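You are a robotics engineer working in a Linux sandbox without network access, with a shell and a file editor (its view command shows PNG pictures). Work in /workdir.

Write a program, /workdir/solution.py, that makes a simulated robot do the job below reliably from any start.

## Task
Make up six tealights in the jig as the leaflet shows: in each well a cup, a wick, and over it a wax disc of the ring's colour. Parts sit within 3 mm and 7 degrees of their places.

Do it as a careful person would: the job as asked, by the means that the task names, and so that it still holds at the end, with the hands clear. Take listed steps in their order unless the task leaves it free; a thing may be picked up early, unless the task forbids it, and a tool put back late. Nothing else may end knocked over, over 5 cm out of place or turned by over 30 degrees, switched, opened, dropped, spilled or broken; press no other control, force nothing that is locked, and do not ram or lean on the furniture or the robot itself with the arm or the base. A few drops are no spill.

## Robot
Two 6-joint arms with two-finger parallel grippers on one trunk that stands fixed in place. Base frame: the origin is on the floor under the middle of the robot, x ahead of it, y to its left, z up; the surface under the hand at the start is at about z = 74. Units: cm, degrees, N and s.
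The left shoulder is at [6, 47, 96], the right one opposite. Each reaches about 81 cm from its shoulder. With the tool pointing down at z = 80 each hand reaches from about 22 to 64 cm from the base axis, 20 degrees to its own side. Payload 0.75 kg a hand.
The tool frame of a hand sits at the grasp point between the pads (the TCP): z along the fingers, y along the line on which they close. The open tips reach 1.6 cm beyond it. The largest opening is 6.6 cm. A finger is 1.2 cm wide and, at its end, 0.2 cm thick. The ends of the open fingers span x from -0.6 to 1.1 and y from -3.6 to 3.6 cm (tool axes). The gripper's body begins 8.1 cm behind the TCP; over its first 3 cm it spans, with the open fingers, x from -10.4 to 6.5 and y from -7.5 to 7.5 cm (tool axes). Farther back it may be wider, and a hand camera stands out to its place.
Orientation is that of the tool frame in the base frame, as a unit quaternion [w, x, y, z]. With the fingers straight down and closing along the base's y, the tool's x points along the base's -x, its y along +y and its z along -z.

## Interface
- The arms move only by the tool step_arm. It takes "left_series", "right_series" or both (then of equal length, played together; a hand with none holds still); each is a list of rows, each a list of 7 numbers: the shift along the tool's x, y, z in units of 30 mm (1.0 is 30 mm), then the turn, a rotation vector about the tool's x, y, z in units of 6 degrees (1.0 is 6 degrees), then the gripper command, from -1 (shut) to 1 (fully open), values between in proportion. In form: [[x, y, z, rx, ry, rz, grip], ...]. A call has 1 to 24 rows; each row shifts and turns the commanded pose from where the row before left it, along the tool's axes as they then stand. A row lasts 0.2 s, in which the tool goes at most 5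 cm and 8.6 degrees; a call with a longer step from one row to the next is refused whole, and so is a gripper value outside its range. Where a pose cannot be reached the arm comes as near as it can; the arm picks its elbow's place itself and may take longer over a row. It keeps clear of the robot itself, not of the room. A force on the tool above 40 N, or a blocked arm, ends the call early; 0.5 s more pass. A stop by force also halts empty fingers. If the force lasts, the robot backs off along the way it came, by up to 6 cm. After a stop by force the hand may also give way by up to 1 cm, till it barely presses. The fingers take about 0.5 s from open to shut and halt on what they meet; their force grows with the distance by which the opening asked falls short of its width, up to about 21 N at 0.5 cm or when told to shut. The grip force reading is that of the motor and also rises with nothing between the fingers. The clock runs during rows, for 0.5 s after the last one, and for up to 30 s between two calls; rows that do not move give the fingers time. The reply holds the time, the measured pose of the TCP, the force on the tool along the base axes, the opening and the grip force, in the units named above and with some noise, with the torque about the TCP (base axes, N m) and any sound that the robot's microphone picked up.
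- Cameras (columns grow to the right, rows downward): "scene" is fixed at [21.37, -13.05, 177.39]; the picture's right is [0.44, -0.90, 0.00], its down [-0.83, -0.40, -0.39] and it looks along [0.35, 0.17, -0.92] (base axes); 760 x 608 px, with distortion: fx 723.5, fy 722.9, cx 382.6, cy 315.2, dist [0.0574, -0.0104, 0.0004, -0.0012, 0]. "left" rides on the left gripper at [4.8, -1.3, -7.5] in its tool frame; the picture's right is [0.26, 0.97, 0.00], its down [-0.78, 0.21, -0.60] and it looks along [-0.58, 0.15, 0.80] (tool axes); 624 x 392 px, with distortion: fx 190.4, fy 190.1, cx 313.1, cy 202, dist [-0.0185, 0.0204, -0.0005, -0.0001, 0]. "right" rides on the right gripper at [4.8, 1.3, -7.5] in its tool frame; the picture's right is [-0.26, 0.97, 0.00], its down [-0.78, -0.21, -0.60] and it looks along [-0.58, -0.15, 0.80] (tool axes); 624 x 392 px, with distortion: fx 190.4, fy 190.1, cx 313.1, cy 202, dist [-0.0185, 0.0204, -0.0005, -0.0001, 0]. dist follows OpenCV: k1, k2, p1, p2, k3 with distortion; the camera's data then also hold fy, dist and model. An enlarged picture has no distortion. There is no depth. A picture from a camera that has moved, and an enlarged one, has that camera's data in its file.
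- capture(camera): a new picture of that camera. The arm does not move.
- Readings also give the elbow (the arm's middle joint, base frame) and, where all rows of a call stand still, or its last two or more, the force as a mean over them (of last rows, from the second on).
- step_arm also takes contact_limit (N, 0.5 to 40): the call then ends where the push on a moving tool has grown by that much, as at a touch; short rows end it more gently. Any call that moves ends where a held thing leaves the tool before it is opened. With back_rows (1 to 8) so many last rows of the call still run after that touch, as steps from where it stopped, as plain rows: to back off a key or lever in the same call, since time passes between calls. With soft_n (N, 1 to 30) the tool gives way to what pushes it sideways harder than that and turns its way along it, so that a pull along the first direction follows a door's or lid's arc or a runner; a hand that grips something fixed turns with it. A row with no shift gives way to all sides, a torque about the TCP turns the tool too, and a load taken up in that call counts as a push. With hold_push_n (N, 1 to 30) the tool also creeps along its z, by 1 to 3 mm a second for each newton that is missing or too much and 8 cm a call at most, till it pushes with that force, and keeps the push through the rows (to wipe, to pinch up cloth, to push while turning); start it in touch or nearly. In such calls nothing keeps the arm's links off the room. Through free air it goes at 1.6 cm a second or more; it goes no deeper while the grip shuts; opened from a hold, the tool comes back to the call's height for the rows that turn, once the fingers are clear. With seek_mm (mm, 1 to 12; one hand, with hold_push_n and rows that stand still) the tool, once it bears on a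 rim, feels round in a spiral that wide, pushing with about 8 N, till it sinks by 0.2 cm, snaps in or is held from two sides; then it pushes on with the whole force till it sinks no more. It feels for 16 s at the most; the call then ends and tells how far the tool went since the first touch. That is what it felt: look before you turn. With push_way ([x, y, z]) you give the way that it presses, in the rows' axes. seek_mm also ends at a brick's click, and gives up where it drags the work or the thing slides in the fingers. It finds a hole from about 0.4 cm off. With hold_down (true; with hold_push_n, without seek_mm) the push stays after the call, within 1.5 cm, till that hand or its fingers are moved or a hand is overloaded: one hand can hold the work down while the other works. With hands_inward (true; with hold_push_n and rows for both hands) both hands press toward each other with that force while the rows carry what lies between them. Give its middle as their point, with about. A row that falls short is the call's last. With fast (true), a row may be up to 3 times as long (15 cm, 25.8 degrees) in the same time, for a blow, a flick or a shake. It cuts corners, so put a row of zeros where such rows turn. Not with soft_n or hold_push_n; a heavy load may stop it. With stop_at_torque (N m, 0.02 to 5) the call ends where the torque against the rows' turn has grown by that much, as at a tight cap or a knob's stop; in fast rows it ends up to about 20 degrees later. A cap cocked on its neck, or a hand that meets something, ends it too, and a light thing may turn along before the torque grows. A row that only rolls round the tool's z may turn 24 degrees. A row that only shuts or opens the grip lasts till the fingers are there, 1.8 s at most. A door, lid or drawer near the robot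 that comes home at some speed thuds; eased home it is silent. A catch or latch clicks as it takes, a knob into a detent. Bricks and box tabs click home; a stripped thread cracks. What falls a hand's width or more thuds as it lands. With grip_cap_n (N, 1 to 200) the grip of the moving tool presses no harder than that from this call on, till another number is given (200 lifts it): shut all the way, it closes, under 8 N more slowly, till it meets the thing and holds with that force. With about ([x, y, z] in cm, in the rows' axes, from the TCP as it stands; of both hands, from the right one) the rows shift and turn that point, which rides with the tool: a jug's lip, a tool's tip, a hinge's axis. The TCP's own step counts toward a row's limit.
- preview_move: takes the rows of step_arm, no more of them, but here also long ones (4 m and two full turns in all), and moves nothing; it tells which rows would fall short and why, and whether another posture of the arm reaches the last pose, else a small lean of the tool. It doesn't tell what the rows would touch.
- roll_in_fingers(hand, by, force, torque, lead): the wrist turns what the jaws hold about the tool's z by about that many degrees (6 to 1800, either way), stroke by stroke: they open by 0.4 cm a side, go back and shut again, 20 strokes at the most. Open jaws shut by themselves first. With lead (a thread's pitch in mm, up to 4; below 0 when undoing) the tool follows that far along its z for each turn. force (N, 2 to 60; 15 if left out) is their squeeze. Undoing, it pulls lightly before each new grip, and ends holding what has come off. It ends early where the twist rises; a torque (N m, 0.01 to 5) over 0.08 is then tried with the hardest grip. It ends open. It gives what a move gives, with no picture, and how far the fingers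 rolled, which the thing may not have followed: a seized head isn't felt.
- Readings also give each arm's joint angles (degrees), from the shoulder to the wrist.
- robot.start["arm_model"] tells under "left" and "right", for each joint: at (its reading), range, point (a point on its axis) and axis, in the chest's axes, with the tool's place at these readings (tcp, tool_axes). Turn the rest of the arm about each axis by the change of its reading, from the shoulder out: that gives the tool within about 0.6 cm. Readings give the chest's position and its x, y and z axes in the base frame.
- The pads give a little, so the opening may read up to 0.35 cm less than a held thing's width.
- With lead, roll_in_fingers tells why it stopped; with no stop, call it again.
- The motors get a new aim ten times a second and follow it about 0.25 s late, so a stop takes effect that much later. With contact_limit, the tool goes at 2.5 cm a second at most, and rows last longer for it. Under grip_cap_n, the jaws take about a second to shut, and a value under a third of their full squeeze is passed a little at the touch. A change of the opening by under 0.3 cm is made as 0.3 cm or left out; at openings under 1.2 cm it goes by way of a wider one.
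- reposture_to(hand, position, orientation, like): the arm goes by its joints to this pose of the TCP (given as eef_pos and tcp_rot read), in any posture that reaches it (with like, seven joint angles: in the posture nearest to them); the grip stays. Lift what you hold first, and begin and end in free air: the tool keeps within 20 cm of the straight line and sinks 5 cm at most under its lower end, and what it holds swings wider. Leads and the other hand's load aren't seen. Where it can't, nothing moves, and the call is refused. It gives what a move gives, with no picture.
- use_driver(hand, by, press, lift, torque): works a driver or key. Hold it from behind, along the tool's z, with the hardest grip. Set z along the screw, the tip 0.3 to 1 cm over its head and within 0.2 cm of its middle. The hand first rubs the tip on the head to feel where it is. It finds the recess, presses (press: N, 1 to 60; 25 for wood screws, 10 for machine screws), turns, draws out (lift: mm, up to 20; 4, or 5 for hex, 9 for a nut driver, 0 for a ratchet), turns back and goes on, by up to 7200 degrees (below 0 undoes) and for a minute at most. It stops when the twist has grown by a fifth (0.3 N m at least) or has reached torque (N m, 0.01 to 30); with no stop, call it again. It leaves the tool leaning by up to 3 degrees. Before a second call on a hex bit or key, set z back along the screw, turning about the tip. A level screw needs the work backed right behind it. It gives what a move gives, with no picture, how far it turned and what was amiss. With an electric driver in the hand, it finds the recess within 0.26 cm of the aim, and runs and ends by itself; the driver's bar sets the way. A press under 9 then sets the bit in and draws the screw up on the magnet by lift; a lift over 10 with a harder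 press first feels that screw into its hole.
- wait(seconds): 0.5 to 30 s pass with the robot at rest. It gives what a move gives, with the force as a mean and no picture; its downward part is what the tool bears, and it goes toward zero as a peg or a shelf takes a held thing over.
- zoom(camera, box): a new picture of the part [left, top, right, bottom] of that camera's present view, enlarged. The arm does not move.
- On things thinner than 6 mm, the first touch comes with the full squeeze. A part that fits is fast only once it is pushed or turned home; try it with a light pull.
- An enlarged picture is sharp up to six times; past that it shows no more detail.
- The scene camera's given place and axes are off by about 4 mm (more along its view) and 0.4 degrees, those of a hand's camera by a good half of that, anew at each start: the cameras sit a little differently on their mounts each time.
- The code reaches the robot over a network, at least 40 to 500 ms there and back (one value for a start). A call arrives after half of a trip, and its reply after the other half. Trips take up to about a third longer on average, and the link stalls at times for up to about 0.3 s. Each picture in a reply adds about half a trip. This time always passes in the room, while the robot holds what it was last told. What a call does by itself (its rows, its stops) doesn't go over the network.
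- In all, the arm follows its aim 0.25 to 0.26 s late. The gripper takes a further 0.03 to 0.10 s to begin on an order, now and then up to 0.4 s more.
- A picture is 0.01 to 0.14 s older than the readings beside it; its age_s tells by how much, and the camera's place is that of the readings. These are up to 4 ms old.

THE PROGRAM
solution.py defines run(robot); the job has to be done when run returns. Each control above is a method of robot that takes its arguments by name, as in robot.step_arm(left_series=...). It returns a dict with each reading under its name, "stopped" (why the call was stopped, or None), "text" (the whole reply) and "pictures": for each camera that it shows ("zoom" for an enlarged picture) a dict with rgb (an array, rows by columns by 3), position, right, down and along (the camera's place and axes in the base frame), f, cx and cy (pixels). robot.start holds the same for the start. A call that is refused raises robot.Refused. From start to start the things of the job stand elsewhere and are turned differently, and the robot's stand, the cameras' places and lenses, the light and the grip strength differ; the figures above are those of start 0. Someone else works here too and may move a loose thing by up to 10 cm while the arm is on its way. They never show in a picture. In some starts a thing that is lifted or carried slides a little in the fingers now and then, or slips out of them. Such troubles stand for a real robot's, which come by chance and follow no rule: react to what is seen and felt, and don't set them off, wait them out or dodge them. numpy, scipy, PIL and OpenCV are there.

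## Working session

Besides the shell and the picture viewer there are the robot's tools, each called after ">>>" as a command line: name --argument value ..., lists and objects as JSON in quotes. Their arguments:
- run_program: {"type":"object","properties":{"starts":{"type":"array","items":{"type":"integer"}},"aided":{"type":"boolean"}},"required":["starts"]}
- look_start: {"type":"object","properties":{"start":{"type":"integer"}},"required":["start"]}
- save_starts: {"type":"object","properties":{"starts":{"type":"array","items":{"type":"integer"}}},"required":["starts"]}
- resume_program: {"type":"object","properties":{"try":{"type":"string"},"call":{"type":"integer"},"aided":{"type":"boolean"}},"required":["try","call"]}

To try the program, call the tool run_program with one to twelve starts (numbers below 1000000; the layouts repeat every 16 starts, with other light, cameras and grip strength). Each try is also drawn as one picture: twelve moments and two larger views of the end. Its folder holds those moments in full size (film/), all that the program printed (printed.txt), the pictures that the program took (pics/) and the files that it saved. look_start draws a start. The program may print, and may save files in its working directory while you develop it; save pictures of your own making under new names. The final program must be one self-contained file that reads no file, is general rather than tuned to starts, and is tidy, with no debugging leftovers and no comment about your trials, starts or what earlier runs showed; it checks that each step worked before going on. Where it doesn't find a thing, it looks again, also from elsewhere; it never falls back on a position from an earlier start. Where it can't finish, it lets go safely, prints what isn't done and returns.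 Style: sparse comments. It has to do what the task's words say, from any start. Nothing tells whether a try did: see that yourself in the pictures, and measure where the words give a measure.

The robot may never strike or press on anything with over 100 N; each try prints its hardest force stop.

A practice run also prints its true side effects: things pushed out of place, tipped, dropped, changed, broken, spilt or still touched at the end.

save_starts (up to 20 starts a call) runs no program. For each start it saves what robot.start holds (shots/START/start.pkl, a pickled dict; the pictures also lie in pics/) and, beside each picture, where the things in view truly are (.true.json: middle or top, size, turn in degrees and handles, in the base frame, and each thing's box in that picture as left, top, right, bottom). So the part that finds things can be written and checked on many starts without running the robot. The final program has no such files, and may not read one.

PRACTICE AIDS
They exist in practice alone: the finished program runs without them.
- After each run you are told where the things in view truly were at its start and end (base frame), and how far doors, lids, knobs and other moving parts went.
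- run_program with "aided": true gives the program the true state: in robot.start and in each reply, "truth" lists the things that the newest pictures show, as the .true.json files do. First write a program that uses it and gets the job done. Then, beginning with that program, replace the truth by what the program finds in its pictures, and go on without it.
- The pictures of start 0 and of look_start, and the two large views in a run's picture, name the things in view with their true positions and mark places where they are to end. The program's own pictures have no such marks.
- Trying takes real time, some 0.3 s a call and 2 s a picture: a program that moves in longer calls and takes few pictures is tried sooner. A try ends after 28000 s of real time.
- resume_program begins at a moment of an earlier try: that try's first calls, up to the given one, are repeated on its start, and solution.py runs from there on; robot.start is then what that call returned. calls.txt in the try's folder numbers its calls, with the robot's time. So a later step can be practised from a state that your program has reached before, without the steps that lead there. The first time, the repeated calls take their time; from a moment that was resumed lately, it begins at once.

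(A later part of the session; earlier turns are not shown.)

```bash
cd /workdir && cat dev/p5_plan.py dev/p6_job.py
```

```text
# ---------------------------------------------------------------- the table

def lattice(*ranges):
    return np.array(list(product(*(np.linspace(a, b, int(abs(b - a) / 1.3) + 1) for a, b in ranges))))


def finger_points():
    share = np.linspace(0, 1, 10)[:, None, None] ** 1.6
    rings = np.concatenate([TIP + share * (FINGER[1] - TIP), FINGER[2:], FINGER[None, 2:].mean(1)])
    between = [rings[:, :2] + share * (rings[:, 2:] - rings[:, :2]) for share in (0, 0.33, 0.67, 1)]
    return np.reshape(between, (-1, 3))


TIP = np.array([[x, y, 1.6] for x in (-0.6, 1.1) for y in (0, 0.3)])
FINGER_POINTS = finger_points()
BODY_POINTS = np.vstack([lattice((-4, 4), (-7.5, 7.5), (-8.1, -8.1)), lattice((-10.4, -4), (-3, 3), (-8.1, -8.1)),
                         lattice((-14, -14), (-3, 3), (-13, -13)), lattice((5, 6.4), (-2.7, 2.7), (-7.2, -7.2))])


class Table:
    """A height map of the table, its two mats and whatever else stands on it."""
    PITCH, CORNER, CELLS = 0.2, np.array([14.0, -62.0]), (380, 620)
    MAT, MAT_TOP = np.array([13.0, 11.0]), TABLE + 0.9

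    def __init__(self, view, jig):
        self.jig = jig
        self.points = np.dstack([self.CORNER + np.indices(self.CELLS).transpose(1, 2, 0) * self.PITCH,
                                 np.full(self.CELLS, self.MAT_TOP)])
        x, y = self.points[..., 0], self.points[..., 1]
        photo = cv2.GaussianBlur(view.colour(self.points), (0, 0), 1) + 1
        seen = view.shows(self.points) & (x > 30) & (x < 82) & ~self.inside(jig.p, jig.R, jig.HALF + 2)
        bare = np.median(photo[seen & (x < 38) & (abs(y) < 40)], axis=0)
        dark = np.where(photo.sum(-1) < 0.5 * bare.sum(), 1, -1).astype(np.float32) * seen
        self.floor = np.full(self.CELLS, TABLE)
        for _ in range(2):
            p, R, _ = align(self.mat_outline, *self.find_mat(dark), [view], (0.8, 0.5, 0.3), [1, 1, 1e5, 1e8, 1e8, 1])
            self.floor[self.inside(p, R, self.MAT)], dark[self.inside(p, R, self.MAT)] = self.MAT_TOP, -1
            seen &= ~self.inside(p, R, self.MAT + 1)
        tint = norm(photo / photo.sum(-1, keepdims=True) - bare / bare.sum(), axis=-1)
        other = cv2.morphologyEx(((tint > 0.018) & seen).astype(np.uint8), cv2.MORPH_CLOSE, np.ones((5, 5)))
        other = cv2.morphologyEx(other, cv2.MORPH_OPEN, np.ones((25, 25))) * (x > 38)
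        depth = cv2.distanceTransform(other, cv2.DIST_L2, 3) * self.PITCH
        # Behind the mats the leaflet leans back; other large things are taken for trays.
        self.back = x[self.floor > TABLE].max() + 3.5
        self.fixed = np.maximum.reduce([self.floor, TABLE + 1.7 * (x - self.back),
                                        TABLE + other * (x < self.back) * np.clip(2.2 + 0.6 * depth, 3, 7)])
        self.near = self.far = self.fixed
        self.sure = cv2.erode(self.floor, np.ones((5, 5)))

    def inside(self, p, R, half):
        return (abs((self.points - p) @ R[:, :2]) < half).all(-1)

    def find_mat(self, dark):
        small, best = np.ascontiguousarray(dark[::2, ::2]), (-np.inf,)
        offsets = (np.indices((101, 101)).transpose(1, 2, 0) - 50) * 2 * self.PITCH
        for yaw in rad(np.arange(-90, 90, 3)):
            beyond = (abs(offsets @ about(2, yaw)[:2, :2]) - self.MAT).max(-1)
            score = cv2.filter2D(small, -1, 2.0 * (beyond < 0) - (beyond < 2), borderType=cv2.BORDER_CONSTANT)
            i, j = np.unravel_index(score.argmax(), score.shape)
            best = max(best, (score[i, j], yaw, 2 * i, 2 * j))
        return self.points[best[2:]], about(2, best[1])

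    def mat_outline(self, p, R, view):
        sides, t = heading(np.arange(4) * np.pi / 2)[:, None], np.linspace(-0.95, 0.95, 30)[:, None]
        tangents = np.cross(UP, sides) + 0 * t
        points = p + ((sides + t * tangents) * np.r_[self.MAT, 0]).reshape(-1, 3) @ R.T
        seen = view.shows(points)
        return points[seen], (tangents.reshape(-1, 3) @ R.T)[seen], np.ones(seen.sum())

    def cell(self, points):
        index = np.clip(np.round((points[..., :2] - self.CORNER) / self.PITCH), 0, np.subtract(self.CELLS, 1))
        return tuple(np.moveaxis(index.astype(int), -1, 0))

    def ground(self, points):
        """The height of what a part at these points surely rests on."""
        local = ((points - self.jig.p) @ self.jig.R)[..., :2]
        in_well = norm(local[..., None, :] - Jig.WELLS[:, :2], axis=-1).min(-1) < 2.3
        on_jig = (abs(local) < Jig.HALF - 0.4).all(-1)
        return np.where(on_jig, Jig.TOP - Jig.DEPTH * in_well, self.sure[self.cell(points)])

    def hover(self, part):
        points = part.surface()
        return (points[:, 2] - self.ground(points)).min()

    def rest(self, part, eye):
        """Slide the part along the line of sight till it lies on the ground."""
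        ray = unit(part.middle - eye)
        for _ in range(2):
            part = replace(part, p=part.p - ray * self.hover(part) / ray[2])
        return part

    def heights(self, parts, with_jig=True):
        heights = self.fixed.copy()
        if with_jig:
            heights[self.inside(self.jig.p, self.jig.R, Jig.HALF)] = Jig.TOP
        for part in parts:
            points = part.surface()
            np.maximum.at(heights, self.cell(points), points[:, 2])
        return heights

    def gaps(self, heights):
        """Distance from each cell to the nearest thing on the table or to its front edge."""
        free = (heights <= TABLE) & (self.points[..., 0] > 20)
        return cv2.distanceTransform(free.astype(np.uint8), cv2.DIST_L2, 5) * self.PITCH

    def beware(self, heights):
        self.near, self.far = cv2.dilate(heights, np.ones((3, 3))) + 0.12, cv2.dilate(heights, np.ones((9, 9))) + 0.5

    def room(self, p, R, openings):
        """How far the hand stays above the heights to beware of, at each of these poses."""
        fingers = np.vstack([(FINGER_POINTS + [0, w / 2, 0]) * [1, side, 1] for w in openings for side in (-1, 1)])
        gaps = []
        for points, heights in ((fingers, self.near), (BODY_POINTS, self.far)):
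            points = p[:, None] + points @ np.swapaxes(R, 1, 2)
            gaps.append((points[..., 2] - heights[self.cell(points)]).min(1))
        return np.minimum(*gaps)


# ---------------------------------------------------------------- planning

def strain(arm, p, R):
    """How awkward these tool poses are for the arm; infinite where they are out of its reach."""
    cost, tilt = np.full(len(p), np.inf), angle_between(R[..., 2], -UP)
    near = (tilt < 66) & (arm.chain.margin(arm.chain.joints(p, R)) > -10)
    if near.any():
        q = arm.solve(p[near] + np.array([[UP * 0], [UP * 4]]), np.stack([R[near]] * 2))
        margin = arm.chain.margin(q).min(0)
        cost[near] = np.where(margin > 0, 3 / (abs(margin) + 1.5) + 0.4 * q[0, :, 5] ** 2 + 0.4 * q[0, :, 3] ** 2
                              + (tilt[near] / 45) ** 2, np.inf)
    return cost


def leans(arm, p):
    """Tool orientations at this point that lean every way, with the hand camera toward the shoulder."""
    bearing = arm.chain.polar(p, TOOL_DOWN)[0]
    axes = cone((0.01, 1), *((tilt, 16) for tilt in range(6, 55, 6))) @ about(2, bearing).T
    return swing(UP, axes) @ about(2, bearing) @ TOOL_DOWN


def holds(shape):
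    """Ways to hold a part: tool poses in its frame, closing along its y, and the drawback of each."""
    rows = []
    for lean in np.arange(-150, 151, 7.5):
        R, slant = about(1, -rad(lean)) @ TOOL_DOWN, min(abs(lean), 180 - abs(lean))
        if shape is WICK:
            for height, (aside, depth) in product((1.1, 1.4, 1.8, 2.3), ((0.1, 0.3), (0.4, 0.13), (-0.35, 0.13))):
                p = height * UP - R @ [aside, 0, 1.6 - depth]
                foot = (np.linspace([-0.75, 0, 0.1], [0.75, 0, 0.1], 7) - p) @ R
                if not np.any((foot[:, 2] < 1.75) & (abs(foot[:, 0] - 0.25) < 1.35 - 0.22 * foot[:, 2])):
                    rows.append((p, R, (lean / 35) ** 2 + 2.3 - height + 6 * (0.3 - depth)))
        elif slant > 55:
            rows.append((shape.height / 2 * UP - 1.25 * R[:, 2], R, (lean / 25) ** 2))
        else:
            corner = TIP[-1 if R[2, 0] * R[2, 2] > 0 else 0, 0]
            touch = np.sign(corner) * 0.4 * min(slant / 25, 1)
            for level in (0.2, 0.35, 0.5, 0.65, 0.8):
                overlap = shape.height - level - abs(corner - touch) * np.sin(rad(slant))
                if overlap > 0.3:
                    height = shape.height - overlap if abs(lean) < 90 else overlap
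                    rows.append((height * UP - R @ [touch, 0, 1.6], R,
                                 (lean / 25) ** 2 + 10 * max(0.62 - overlap, 0) + 3 * abs(level - shape.uncovered)))
    return tuple(np.array(column) for column in zip(*rows))


def grasps(arm, table, part, slack):
    """Every hold turned round the part's axis, as tool poses with their costs."""
    p, R, _ = holds(part.shape)
    spins = upright(part.axis) @ about(2, rad(np.arange(0, 360, 10 if part.tilt > 10 else 15)))
    p, R = part.p + p @ np.swapaxes(spins, 1, 2), spins[:, None] @ R
    cost = strain(arm, p.reshape(-1, 3), R.reshape(-1, 3, 3)).reshape(p.shape[:2])
    fit = np.isfinite(cost)
    room = table.room(p[fit], R[fit], part.shape.openings)
    cost[fit] += np.where(room > -slack, 0.6 * np.exp(-np.maximum(room, 0) / 0.3) + 40 * np.maximum(-room, 0), np.inf)
    return p, R, cost


def deliveries(held, goal, tilt=0.0):
    """Tool poses that give the held part the goal's pose, but for a tilt that spares the wrist."""
    R = upright(goal.axis) @ upright(held.axis).T
    R = turn(unit(np.cross(R[:, 2], -UP)) * rad(tilt)) @ R
    R = turn(rad(np.arange(0, 360, 10))[:, None] * goal.axis) @ R
    return goal.p - R @ held.p, R


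def xy(z):
    return np.stack([z.real, z.imag], -1)


def slides(centre, yaw, contacts, ways, steps):
    """Where the jig goes, step by step, under a fingertip; plane vectors are complex numbers."""
    path, ways, gyration = [], ways * np.exp(1j * yaw) * Jig.STEP, Jig.GYRATION ** 2
    for _ in range(steps):
        lever = contacts * np.exp(1j * yaw)
        shift = (gyration * ways + lever * (ways * lever.conj()).real) / (gyration + abs(lever) ** 2)
        centre, yaw = centre + shift, yaw + (shift * lever.conj()).imag / gyration
        path.append((centre, yaw))
    return tuple(np.stack(column, -1) for column in zip(*path))


def handles(wells):
    """Where and which way a fingertip can push the jig: on its sides, and in the given wells."""
    rows = [(complex(*Jig.WELLS[well, :2]) + 2 * way, way, True)
            for well in wells for way in np.exp(1j * np.arange(16) * np.pi / 8)]
    for side, share, slant in product(range(4), np.linspace(-0.8, 0.8, 9), rad([-18, 0, 18])):
        out, half = 1j ** side, np.roll(Jig.HALF, side)
        rows.append((out * (half[0] + 1j * share * half[1]), -out * np.exp(1j * slant), False))
    return tuple(np.array(column) for column in zip(*rows))


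def next_stroke(table, gaps, shoulder, goal, remaining, wells):
    """The first stroke (point, way, length, in a well) of a cheap series that slides the jig to the goal."""
    contacts, ways, hooked = handles(wells)
    rim = [[x, y] for x, y in product(np.linspace(-1, 1, 21), np.linspace(-1, 1, 15)) if max(abs(x), abs(y)) == 1]
    rim, lengths = np.array(rim) * Jig.HALF @ [1, 1j], Jig.STEP * np.arange(1, 9)
    centre, yaw, cost, first = np.array([[complex(*table.jig.p[:2])]]), np.array([[table.jig.yaw]]), np.zeros(1), None
    best = (np.inf, 0, 0)
    for _ in range(6):
        point, way = centre + contacts * np.exp(1j * yaw), ways * np.exp(1j * yaw)
        out = (point[..., None] + way[..., None] * lengths) - complex(*shoulder[:2])
        reach = np.maximum(abs(out), abs(point - complex(*shoulder[:2]))[..., None])
        against = np.maximum(-(way[..., None] * out.conj()).real / abs(out), 0)
        ramp = against * np.maximum(reach - np.where(hooked, 55, 47)[:, None], 0)
        blocked = (reach > 69) | (~hooked & (gaps[table.cell(xy(point - way))] < 1.2))[..., None]
        centres, yaws = slides(centre, yaw, contacts, ways, len(lengths))
        gap = gaps[table.cell(xy(centres[..., None] + rim * np.exp(1j * yaws)[..., None]))].min(-1)
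        total = cost[:, None, None] + 1 + (np.maximum(reach - 55, 0) / 12) ** 2 + (ramp / 8) ** 2 + 100 * blocked \
            + np.cumsum(2 * np.maximum(0.7 + 0.12 * lengths - gap, 0) ** 2, -1)
        outlook = total + remaining(centres - goal[0], wrap(yaws - goal[1]))
        order = np.argsort(outlook, axis=None)[:400]
        spots = np.round(np.c_[xy(centres.flat[order]), 12 * yaws.flat[order]])
        picked = np.unravel_index(order[np.sort(np.unique(spots, axis=0, return_index=True)[1])[:14]], outlook.shape)
        first = np.c_[picked[1], picked[2]] if first is None else first[picked[0]]
        centre, yaw, cost = centres[picked][:, None], yaws[picked][:, None], total[picked]
        best = min(best, (2 * outlook[picked][0] - cost[0], *first[0]))
    point, way = (table.jig.R[:, :2] @ xy(z[best[1]]) for z in (contacts, ways))
    return table.jig.p + point, unit(way * [1, 1, 0]), lengths[best[2]], hooked[best[1]]


def unlike(R, like):
    """A cost for turning away from an orientation chosen before."""
    return 0 if like is None else 3 * np.sqrt(np.maximum(3 - (R * like).sum((-1, -2)), 0)) / 2


def centred(held):
    """The pose that a part takes between the closed fingers."""
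    middle, R = held.middle * [1, 0, 1], upright(unit(held.axis * [1, 0, 1]))
    return replace(held, p=middle - R[:, 2] * held.shape.height / 2, R=R)


# ---------------------------------------------------------------- the job

class Lost(Exception):
    """A thing is not where it was expected, or cannot be handled there."""


class Moved(Exception):
    """The jig is not where it was."""


class Bench:
    """What is known of the work place, and the ways of looking at it."""

    def __init__(self, robot):
        self.arms, self.busy = [Arm(robot, side) for side in ('left', 'right')], None
        self.scene, self.jig, self.table = Scene(robot), Jig(), None
        self.loose, self.doubted, self.colours = [], [], []
        self.stacks = [{} for _ in Jig.WELLS]

    @property
    def placed(self):
        return [part.carried(self.jig.p, self.jig.R) for stack in self.stacks for part in stack.values()]

    def use(self, arm):
        if self.busy not in (None, arm):
            self.busy.park()
        self.busy = arm

    def nearest_arm(self, p):
        return min(self.arms, key=lambda arm: norm(p - arm.chain.shoulder))

    def lookout(self, arm, p):
        """The least tilted pose from which the hand camera looks down on what lies under this point."""
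        R = leans(arm, p)
        cost = strain(arm, np.tile(p, (len(R), 1)), R)
        if np.isinf(cost.min()):
            back = unit((arm.chain.shoulder - p) * [1, 1, 0])
            return self.lookout(arm, p + 2 * back)
        return p, R[cost.argmin()]

    def fit_jig(self, view, p, R, extra=(), **options):
        view = replace(view, free=view.free.copy())
        for part in [part.carried(p, R) for stack in self.stacks for part in stack.values()] + list(extra):
            view.hide(part.surface(), 0.01)
        return self.jig.fit([view], p, R, **options)

    def find_jig(self):
        """Find the jig with the scene camera, which the first sight of it also sets level."""
        self.use(None)
        middle, first = np.array([46, 0, TABLE]), self.jig.p is None
        view = self.scene.look(cube(middle, np.array([28, 30, 0])))
        p, R, _ = self.jig.search(view, middle, 22, rad(np.arange(-90, 90, 1.5)) + (0 if first else self.jig.yaw))
        view = self.scene.look(cube(p, np.array([11, 11, 0])))
        p, R, quality = self.fit_jig(view, p, R)
        if quality < 0.25:
            raise Lost('the jig is not in sight')
        if first:
            rings = (p + Jig.WELLS @ R.T)[:, None] + 2.45 * heading(np.arange(24) * np.pi / 12)
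            redness = np.median(-np.diff(np.log(view.colour(rings) + 5))[..., 0], 1)
            self.white = np.median(redness)
            self.colours = [colour_name(value - self.white) for value in redness]
            p, R = self.scene.level(p, R, Jig.TOP)
        self.jig.place(np.r_[p[:2], Jig.TOP], R)

    def sight_jig(self, arm, reach, twist):
        """The jig's pose as the hand camera sees it, and that view."""
        view = arm.look(self.jig.bounds(1 + reach / 2))
        p, R, spans = self.jig.p, self.jig.R, (0.4, 0.25, 0.12, 0.06, 0.04)
        if reach:
            p, R, _ = self.jig.search(view, p, reach, self.jig.yaw + rad(np.arange(-twist, twist + 1)))
            spans = (0.8, 0.6) + spans
        p, R, quality = self.fit_jig(view, p, R, spans=spans)
        return (p, R, view) if quality > 0.3 else None

    def calibrate(self, arm, count):
        """Fit the arm's model to views of the jig from different postures."""
        self.use(arm)
        arm.sightings, arm.opening = [], 6.6
        bearing, radius = arm.chain.polar(self.jig.p, TOOL_DOWN)[:2]
        for aside, back, z, lean, tilt, roll in (
                (0, 2, 88, 0, 0, 0), (0, 6, 86, 0, 20, 0), (3, 3, 85, 0, 0, 50), (-3, 3, 85, 0, 0, -50),
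                (4, 4, 85, 20, 10, 10), (-4, 4, 85, -20, 10, -10), (0, 8, 84, 0, 40, 0), (0, 2, 86, 0, 0, 100),
                (0, 2, 86, 0, 0, -100), (0, -5, 84, 0, 10, 0))[:count]:
            tilt = max(tilt, 3.2 * (radius - back - 55))
            arm.travel(*arm.chain.cartesian(np.array([bearing + rad(aside), radius - back, z, *rad([lean, -tilt, roll])])))
            sight = self.sight_jig(arm, 4 * (len(arm.sightings) < 2), 8)
            if sight:
                p, R, view = sight
                spin = self.jig.R @ R.T
                arm.sightings.append((arm.q, self.jig.p + spin @ (view.position - p), spin @ view.axes))
                arm.calibrate()
        if len(arm.sightings) < 0.7 * count:
            raise Lost('the hand camera does not find the jig')

    def sift(self, view, centre, reach):
        """The parts that a view shows near the centre."""
        found = []
        for shape in (CUP, WICK, DISC):
            for guess in match(shape, USUAL_AXES[shape], view, centre, reach, 30 if shape is WICK else 8):
                part = self.table.rest(guess, view.position)
                if guess.score < 0.15 or self.table.fixed[self.table.cell(part.p)] > TABLE + 3.4:
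                    continue
                part = self.table.rest(refine(part, [view], stiffness=(4, 4, 400, 30, 30, 30)), view.position)
                if part.score > 0.35 and plausible(part, view):
                    found.append(self.coloured(part, view))
        return found

    def coloured(self, part, view):
        if part.shape is DISC:
            return replace(part, colour=colour_name(np.median(-np.diff(face(part, view))[:, 0]) - self.white))
        return part

    def adopt(self, found):
        """Keep the likeliest sightings, as many of each kind as are still to be placed."""
        wells = [well for well, stack in zip(self.jig.wells, self.stacks) if stack]
        found = [replace(part, score=part.score - 0.2 * sum(norm(part.middle - spot) < 1.5 for spot in self.doubted))
                 for part in found if all(norm((part.middle - well)[:2]) > 2 for well in wells)]
        found = distinct(found)
        self.loose = [part for shape in (CUP, WICK, DISC) for part in
                      [part for part in found if part.shape is shape][:len(self.lacking(shape))]]

    def lacking(self, shape):
        return [well for well, stack in enumerate(self.stacks) if shape not in stack]

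    def survey(self):
        self.find_jig()
        if self.table is None:
            self.table = Table(self.scene.look(cube(np.array([52, 0, TABLE]), np.array([24, 56, 0]))), self.jig)
        found = []
        for x, y in product((31, 48, 65), np.arange(-42.5, 45, 17)):
            centre = np.array([x, y, TABLE + 1.5])
            found += self.sift(self.scene.look(cube(centre, np.array([11, 11, 1.5]))), centre, 12.5)
        self.adopt(found)

    def identify(self, part, views, reach=2.5):
        """The part's pose as the views show it, near where it was."""
        shape, stiffness = part.shape, (4, 4, 4 if len(views) > 1 else 400, 10, 10, 10)
        for axes in (USUAL_AXES, ANY_AXES):
            guesses = [part] + [self.table.rest(guess, view.position) for view in views
                                for guess in match(shape, axes[shape], view, part.middle, reach, 3)]
            fits = [refine(guess, views, (0.4, 0.25, 0.15, 0.1, 0.06), stiffness) for guess in guesses]
            fits = [fit for fit in fits if fit.score > 0.5 and any(plausible(fit, view) for view in views)]
            if fits:
                best = max(fits, key=lambda fit: fit.score - 0.2 * max(abs(self.table.hover(fit)) - 0.3, 0))
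                return replace(best, colour=part.colour)
        self.doubted.append(part.middle)
        raise Lost(f'no {shape.name} there')

    def seat(self, shape, well):
        """The part as it is to sit in the well: a wick or disc goes by the cup."""
        centre = self.stacks[well][CUP].p if CUP in self.stacks[well] else Jig.WELLS[well]
        return Part(shape, np.r_[centre[:2], shape.seat - Jig.DEPTH], np.eye(3)).carried(self.jig.p, self.jig.R)

    def beware(self, well=None, shift=0.0):
        """Set the obstacles for the hand, but for the wick of that well."""
        placed = [part.carried(self.jig.p, self.jig.R) for k, stack in enumerate(self.stacks)
                  for part in stack.values() if k != well or part.shape is CUP]
        self.table.beware(self.table.heights(self.loose + placed) + shift)
```

```bash
cd /workdir && cat dev/p7_do.py dev/dbg.py dev/e13.py dev/ld.py
```

```text
class Job(Bench):
    """The handling."""
    HOVER = TABLE + 7.2

    def shove(self, arm, goal, tolerance, twist):
        """Slide the jig with a fingertip till it is at the goal (place, yaw) within the tolerances."""
        def remaining(offset, turned):
            return np.maximum(abs(offset) - tolerance / 2, 0) / 3.5 + np.maximum(deg(abs(turned)) - twist / 2, 0) / 12

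        self.use(arm)
        goal = complex(*goal[0][:2]), goal[1]
        for _ in range(18):
            if abs(complex(*self.jig.p[:2]) - goal[0]) < tolerance and deg(abs(wrap(self.jig.yaw - goal[1]))) < twist:
                return True
            gaps = self.table.gaps(self.table.heights(self.loose, with_jig=False))
            point, way, length, hooked = next_stroke(self.table, gaps, arm.chain.shoulder, goal, remaining, self.lacking(CUP))
            self.stroke(arm, point, way, length, hooked)
            self.jig.p = self.jig.p + 0.7 * length * way
            self.follow_jig(arm)
        return False

    def stroke(self, arm, point, way, length, hooked):
        """One push or pull. A pull makes the soft arm rise, so it bears down as the load comes on."""
        R = leans(arm, point)
        tips = np.vstack([TIP, TIP * [1, -1, 1]]) @ np.swapaxes(R, 1, 2)
        offset = -tips.mean(1) * [1, 1, 0] - (tips[..., 2].min(1) + (0.55 if hooked else 0.9))[:, None] * UP
        lead = ((tips + offset[:, None]) @ way).max(1)[:, None] * way
        start, end = point + offset - (2 * way if hooked else lead + 0.6 * way), point + offset - lead + length * way
        self.table.beware(self.table.heights(self.loose + self.placed, with_jig=False))
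        cost = sum(strain(arm, p, R) + 40 * np.maximum(-self.table.room(p, R, [0]), 0) for p in (start, end + 1.5 * way))
        k = np.argmin(cost + (np.maximum((0 if hooked else 0.3) - R[..., 2] @ way, 0) / 0.2) ** 2)
        start, end, R, arm.opening = start[k], end[k], R[k], 0.0
        arm.travel(start + 4 * UP, R, 82)
        arm.move(start, R, 1.2, learn=False)
        against = max(way @ unit((arm.chain.shoulder - point) * [1, 1, 0]), 0)
        press = (2.5 * against + 0.3 * hooked) * UP
        try:
            aim = end + (0.8 + 2 * against) * way - press
            arm.move([start + way, start + (1 + 2 * against) * way - press, aim], R, 0.6, learn=False)
            short = (end - arm.pose()[0]) @ way
            if short > 0.4:
                arm.move(aim + min(short, 1.5) * way, R, 0.6, learn=False)
        except Stopped:
            pass
        back = arm.pose()[0] - 0.5 * way
        arm.move([back, back + 4.5 * UP], R, learn=False)

    def follow_jig(self, arm):
        arm.opening, back = 6.6, unit((arm.chain.shoulder - self.jig.p) * [1, 1, 0])
        arm.travel(*self.lookout(arm, self.jig.p + 10 * UP + 3 * back), 82)
        sight = self.sight_jig(arm, 5, 35)
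        if sight:
            self.jig.place(*sight[:2])
        else:
            self.find_jig()
            self.use(arm)

    def over(self, p):
        return np.r_[p[:2], max(p[2] + 2.5, self.HOVER)]

    def look_aside(self, arm, p, R, side, centre):
        """A view of what is at the centre from beside the pose."""
        arm.travel(arm.within_reach(p + side * unit(R[:, 1] * [1, 1, 0]), R), R, self.height_for(arm, p))
        return arm.look(cube(centre, 4))

    def height_for(self, arm, p):
        return self.HOVER + (3 if norm(arm.pose()[0] - p) > 8 else 0)

    def choose_grasp(self, arm, part, well, like):
        """The best tool pose on the part, by preference one that can also seat it."""
        shape, seat = part.shape, self.seat(part.shape, well)
        self.beware(well)
        onward = grasps(arm, self.table, replace(seat, p=seat.p + (shape.drop - 0.05) * UP), 0)[2].min(0)
        self.beware(shift=np.clip(self.table.hover(part), -0.3, 0.3))
        for slack in (0.1, 0.4):
            p, R, cost = grasps(arm, self.table, part, slack)
            cost += holds(shape)[2] + np.minimum(onward, 7) + unlike(R, like)
            if np.isfinite(cost.min()):
                best = np.unravel_index(cost.argmin(), cost.shape)
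                return p[best], R[best]
        self.doubted.append(part.middle)
        raise Lost(f'no room to grip the {shape.name}')

    def pick(self, arm, part, well):
        """Take the part up; gives its pose in the tool frame."""
        self.use(arm)
        arm.opening, (p, R), like = 5.0, self.lookout(arm, self.over(part.middle) + 2 * UP), None
        views = [self.look_aside(arm, p, R, 4.5 * arm.outward, part.middle)]
        for attempt in range(4):
            part = self.identify(part, views)
            p, R = self.choose_grasp(arm, part, well, like)
            if attempt == 3 or attempt and unlike(R, like) < 0.3 and norm(arm.pose()[0] - self.over(p)) < 1.5:
                break
            arm.travel(self.over(p), R, self.HOVER)
            views, like = [views[0], arm.look(cube(part.middle, 3.2))], R
        arm.fingers(part.shape.openings[0])
        way = unit(UP - R[2, 1] * R[:, 1])
        arm.move([p + 1.8 * way, p + 0.4 * way], R, 1.2)
        arm.settle(p, 0.1, 0.06, 5)
        held = part.relative(*arm.pose())
        arm.fingers(0, part.shape.squeeze)
        arm.move([p + way, self.over(p)], R, 1.2)
        return self.inspect(arm, centred(held), arm.look(cube(held.carried(*arm.pose()).middle, 3)))

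    def inspect(self, arm, held, view):
        """Where the view shows the part in the fingers."""
        part = held.carried(*arm.pose())
        fit = refine(part, [view], stiffness=(100, 100, 100, 100, 100, 100))
        if fit.score < 0.5 or abs(arm.width - held.shape.openings[1]) > 0.6:
            raise Lost(f'the {held.shape.name} is not in the fingers')
        return fit.relative(*arm.pose())

    def choose_delivery(self, arm, held, goal, drop, like=None, tilt=0):
        """Tool poses that bring the held part to the goal, or as near over it as the hand has room, and their costs."""
        p, R = deliveries(held, goal, tilt)
        if tilt:
            p = p + (goal.p[2] - held.carried(p[0], R[0]).surface()[:, 2].min()) * UP
        lift = np.maximum(-self.table.room(p, R, held.shape.openings), 0)
        return p + lift[:, None] * UP, R, np.where(lift < drop, strain(arm, p, R) + 4 * lift + unlike(R, like), np.inf)

    def release(self, arm, held, R):
        """Let go, and look where the part has come to rest."""
        part, p = held.carried(*arm.pose()), arm.pose()[0]
        arm.fingers(held.shape.openings[0])
        arm.move([p + UP, self.over(p)], R, 1.2)
        arm.fingers(5.5)
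        views = [arm.look(cube(part.middle, 3.5)), self.look_aside(arm, self.over(p), R, 4.5 * arm.outward, part.middle)]
        return self.identify(self.table.rest(part, part.middle + UP), views)

    def set_aside(self, arm, held):
        """Stand the part on a free spot within easy reach, or else lay it there so that the next grip can."""
        gaps, points = self.table.gaps(self.table.heights(self.loose)), self.table.points
        reach = norm(points[..., :2] - arm.chain.shoulder[:2], axis=-1)
        merit = np.minimum(gaps, 9) - 0.5 * abs(reach - 44) - 0.1 * norm(points - self.jig.p, axis=-1)
        spot = Part(held.shape, np.r_[points.reshape(-1, 3)[merit.argmax(), :2], TABLE + 0.1], np.eye(3))
        self.beware()
        for tilt in (0, 8, 16, 24, 32, 45, 60, 75, 90, 100):
            p, R, cost = self.choose_delivery(arm, held, spot, 0.15, tilt=tilt)
            if tilt > 40 and held.shape is WICK:
                for k in np.flatnonzero(np.isfinite(cost))[::2]:
                    lying = Part(WICK, spot.p + 0.65 * UP, upright(unit(R[k] @ held.axis * [1, 1, 0]) * 0.98 - 0.19 * UP))
                    cost[k] += min((grasps(arm, self.table, lying, 0.1)[2] + holds(WICK)[2]).min(), 50) - 100
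            if np.isfinite(cost.min()):
                break
        else:
            raise Lost(f'no way to set the {held.shape.name} down')
        p, R = p[cost.argmin()], R[cost.argmin()]
        arm.travel(self.over(p), R)
        arm.move(p + 0.4 * UP, R, 1.2)
        arm.settle(p, 0.3, 0.08, 4)
        return self.release(arm, held, R)

    def check_jig(self, arm, held, well):
        """Look at the held part and at the jig beneath it."""
        part = held.carried(*arm.pose())
        view = arm.look(np.vstack([cube(self.jig.wells[well], np.array([6, 6, 0])), cube(part.middle, 2)]))
        p, R, quality = self.fit_jig(view, self.jig.p, self.jig.R, [part], stiffness=(1, 1, 1, 1e7, 1e7, 3e4))
        if quality < 0.3:
            raise Moved
        self.jig.place(p, R)

    def insert(self, arm, held, well):
        """Seat the held part in the well, if this grip allows it; gives the part as it then lies."""
        shape, R = held.shape, None
        for stage in range(2):
            self.beware(well)
            seat = self.seat(shape, well)
            p, R, cost = self.choose_delivery(arm, held, seat, shape.drop + 0.1 * stage, R)
            if np.isinf(cost.min()):
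                return self.set_aside(arm, held)
            p, R = p[cost.argmin()], R[cost.argmin()]
            if stage:
                break
            above = p + (self.HOVER + 0.2 - held.carried(p, R).p[2] - 1.4 * (shape is not DISC)) * UP
            if shape is DISC:
                views = [self.look_aside(arm, above, R, side, seat.p + 1.5 * UP) for side in (4, -4)]
            arm.travel(above, R, self.height_for(arm, above))
            before = self.jig.p, self.jig.R
            self.check_jig(arm, held, well)
            held = self.inspect(arm, held, arm.look(cube(held.carried(*arm.pose()).middle, 3)))
        end = held.carried(p, R).p
        if shape is CUP:
            stations = [(seat.p + (Jig.DEPTH + 0.25) * UP, 0.06, 0.15), (end + 0.03 * UP, 0.12, 0.1)]
        elif shape is WICK:
            stations = [(seat.p + 1.8 * UP, 0.3, 0.5), (np.r_[end[:2], max(end[2], seat.p[2] + 0.2)], 0.04, 0.08)]
        else:
            for view in views:
                view.hide(held.carried(*view.tool).surface(), 0.01)
            wick = self.identify(self.stacks[well][WICK].carried(self.jig.p, self.jig.R), views, 1.5)
            tip = wick.p + WICK.height * wick.axis
            stations = [(tip + 0.2 * UP, 0.04, 0.1), (tip - 0.6 * UP, 0.3, 0.5),
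                        (seat.p + (CUP.height - shape.seat + 0.2) * UP, 0.06, 0.12), (end, 0.12, 0.08)]
        for point, sideways, upward in stations:
            arm.move(point - R @ held.p, R, 0.8)
            arm.settle(point, sideways, upward, point=held.p)
        return self.release(arm, held, R)

    def seated(self, part, well):
        offset = part.middle - self.seat(part.shape, well).middle
        return part.tilt < 5 and norm(offset[:2]) < 0.22 and abs(offset[2]) < 0.25

    def transfer(self, shape):
        """Take the nearest part of this kind one step nearer to its well."""
        tasks = [(part, self.nearest_arm(part.p), well) for part in self.loose for well in self.lacking(shape)
                 if part.shape is shape and part.colour in ('', self.colours[well])]
        if not tasks:
            raise Lost(f'no {shape.name} in sight')
        part, arm, well = min(tasks, key=lambda task: norm(task[0].p - task[1].chain.shoulder)
                              + 0.1 * norm(self.jig.wells[task[2]] - task[1].chain.shoulder))
        self.loose.remove(part)
        part = self.insert(arm, self.pick(arm, part, well), well)
        if self.seated(part, well):
            self.stacks[well][shape] = part.relative(self.jig.p, self.jig.R)
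        else:
            self.loose.append(part)


# ---- development only
import pickle, time, json
np.set_printoptions(precision=2, suppress=True, linewidth=200)
LOG = []
def pack(v):
    if isinstance(v, View): return ('view', cv2.imencode('.jpg', np.clip(v.image + .5, 0, 255).astype(np.uint8), [1, 97, cv2.IMWRITE_JPEG_SAMPLING_FACTOR, cv2.IMWRITE_JPEG_SAMPLING_FACTOR_444])[1], v.position, v.axes, v.f, v.centre, np.packbits(v.free))
    if isinstance(v, Part): return ('part', v.shape.name, v.p, v.R, v.score, v.colour)
    if isinstance(v, list): return [pack(x) for x in v]
    return v
def keep(tag, **kw):
    LOG.append((tag, {k: pack(v) for k, v in kw.items()}))
def dump():
    pickle.dump(LOG, open('log.pkl', 'wb'))
def say(*a):
    print('%4d %5.0f' % (len(LOG), NOW[0]), *[('%.2f' % x if isinstance(x, (float, np.floating)) else x) for x in a])
NOW = [0, None]
def wrapm(cls, name, after):
    f = getattr(cls, name)
    def g(self, *a, **k):
        r = f(self, *a, **k); after(self, r, *a, **k); return r
    setattr(cls, name, g)
def _read(s, r, *a): NOW[0] = r.get('t', NOW[0]); NOW[1] = r
wrapm(Arm, 'read', _read)
wrapm(Arm, 'look', lambda s, v, *a: keep('look', v=v, side=s.side, tool=s.pose(), width=s.width, t=NOW[0]))
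wrapm(Scene, 'look', lambda s, v, *a: keep('scene', v=v))
Part.__repr__ = lambda s: '<%s%s %s t%.0f@%.0f s%.2f>' % (s.colour[:1], s.shape.name, s.p, s.tilt, deg(np.arctan2(s.axis[1], s.axis[0])), s.score)
def truth(robot):
    return robot.capture(camera='scene').get('truth')
def trace():
    def ident(s, r, part, views, *a): say('  ident', r, 'hover %.2f' % s.table.hover(r)); keep('ident', part=r, prior=part, n=len(views))
    wrapm(Bench, 'identify', ident)
    def insp(s, r, arm, held, view):
        say('  held', r.p, 'beta %.0f' % angle_between(r.axis, -UP), 'd', r.p - held.p, '%.1f deg' % angle_between(r.axis, held.axis), 's%.2f' % r.score, 'w', arm.width)
        keep('held', part=r.carried(*arm.pose()), prior=held.carried(*arm.pose()))
    wrapm(Job, 'inspect', insp)
    def cg(s, r, arm, part, *a):
        h = part.relative(*r); say('  grasp', arm.side, 'tilt %.0f beta %.0f' % (angle_between(r[1][:, 2], -UP), angle_between(h.axis, -UP)), h.p, 'q', deg(arm.solve(*r)).round(), 'room', s.table.room(r[0][None], r[1][None], part.shape.openings))
    wrapm(Job, 'choose_grasp', cg)
    def st(s, r, p, *a, point=np.zeros(3), **k):
        t, R = s.pose(); say('    settle', r, 10 * (t + R @ point - p), a)
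    wrapm(Arm, 'settle', st)
    def sd(s, r, part, well): say('seated' if r else 'NOT SEATED', well, part, 'off', part.middle - s.seat(part.shape, well).middle)
    wrapm(Job, 'seated', sd)
    def stroked(s, r, arm, point, way, length, hooked):
        say('stroke', point, way[:2], length, hooked, 'from', s.jig.p, deg(s.jig.yaw))
    wrapm(Job, 'stroke', stroked)
    f = Bench.fit_jig
    def fj(s, view, p, R, extra=(), **k):
        r = f(s, view, p, R, extra, **k)
        if len(extra): say('  jig d', r[0] - p, '%.2f deg q%.2f' % (deg(rotvec(r[1] @ R.T)[2]), r[2]))
        return r
    Bench.fit_jig = fj
def run(robot):
  try:
    job=Job(robot); trace()
    for a in job.arms: a.sync(); a.come_round(); a.park()
    job.survey()
    arm=job.nearest_arm(job.jig.p); home=job.jig.p,job.jig.yaw
    job.calibrate(arm,4)
    say(job.shove(arm,(np.array([33,0]),home[1]),2,20),job.jig.p,deg(job.jig.yaw))
    job.find_jig()
    for a in job.arms[::-1]: job.calibrate(a,10)
    for shape in (CUP,WICK,DISC):
        for k in range(2):
            if shape is DISC:
                for p in job.loose:
                    if p.shape is DISC: p.colour=''
                job.lacking=lambda s: [w for w,st in enumerate(job.stacks) if WICK in st and DISC not in st]
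            if shape is WICK: job.lacking=lambda s: [w for w,st in enumerate(job.stacks) if CUP in st and WICK not in st]
            try: job.transfer(shape)
            except (Lost,Stopped,Moved) as e:
                say('EXC',repr(e)); a=job.busy; a.fingers(5); p,R=a.pose(); a.move(job.over(p),R); a.sync()
    job.use(None)
    keep('end',v=job.scene.look(job.jig.bounds(1)),T=truth(robot))
  finally: dump()
import pickle,sys,glob,time,numpy as np,cv2
sys.path.insert(0,'/workdir/dev')
from plot import *
import os
for f in sorted(glob.glob('/workdir/dev/p[0-9]_*.py')): exec(compile(open(f).read(),f,'exec'))
np.set_printoptions(precision=2,suppress=True,linewidth=220)
Part.__repr__ = lambda s: '<%s%s %s t%.0f@%.0f s%.2f>' % (s.colour[:1], s.shape.name, s.p, s.tilt, deg(np.arctan2(s.axis[1], s.axis[0])), s.score)
def unpack(v):
    if isinstance(v,list): return [unpack(x) for x in v]
    if isinstance(v,tuple) and len(v) and isinstance(v[0],str):
        if v[0]=='part': return Part({'cup':CUP,'wick':WICK,'disc':DISC}[v[1]],*v[2:])
        if v[0]=='view':
            im=v[1] if v[1].ndim==3 else cv2.imdecode(v[1],1); sh=im.shape[:2]
            return View(im.astype(np.float32),*v[2:6],np.unpackbits(v[6])[:sh[0]*sh[1]].reshape(sh) if len(v)>6 else np.pad(np.ones(np.subtract(sh,6),np.uint8),3))
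    return v
class Log:
    def __init__(s,run): s.L=pickle.load(open(glob.glob(f'/workdir/runs/{run}*/log.pkl')[0],'rb'))
    def __len__(s): return len(s.L)
    def __getitem__(s,i): return {k:unpack(v) for k,v in s.L[i][1].items()}
    def tags(s,t): return [i for i,x in enumerate(s.L) if x[0]==t]
load=Log
def bgr(v,g=0.7): return np.ascontiguousarray((255*(np.clip(v.image,0,255)/255)**g).astype(np.uint8)[...,::-1])
def dots(im,v,P,c=(0,0,255),r=1):
    for u in v.project(np.reshape(P,(-1,3))): cv2.circle(im,(int(round(u[0]*8)),int(round(u[1]*8))),r*8,c,-1,cv2.LINE_AA,3)
    return im
def label(im,t): cv2.putText(im,str(t),(3,14),0,.45,(0,255,255)); return im
```

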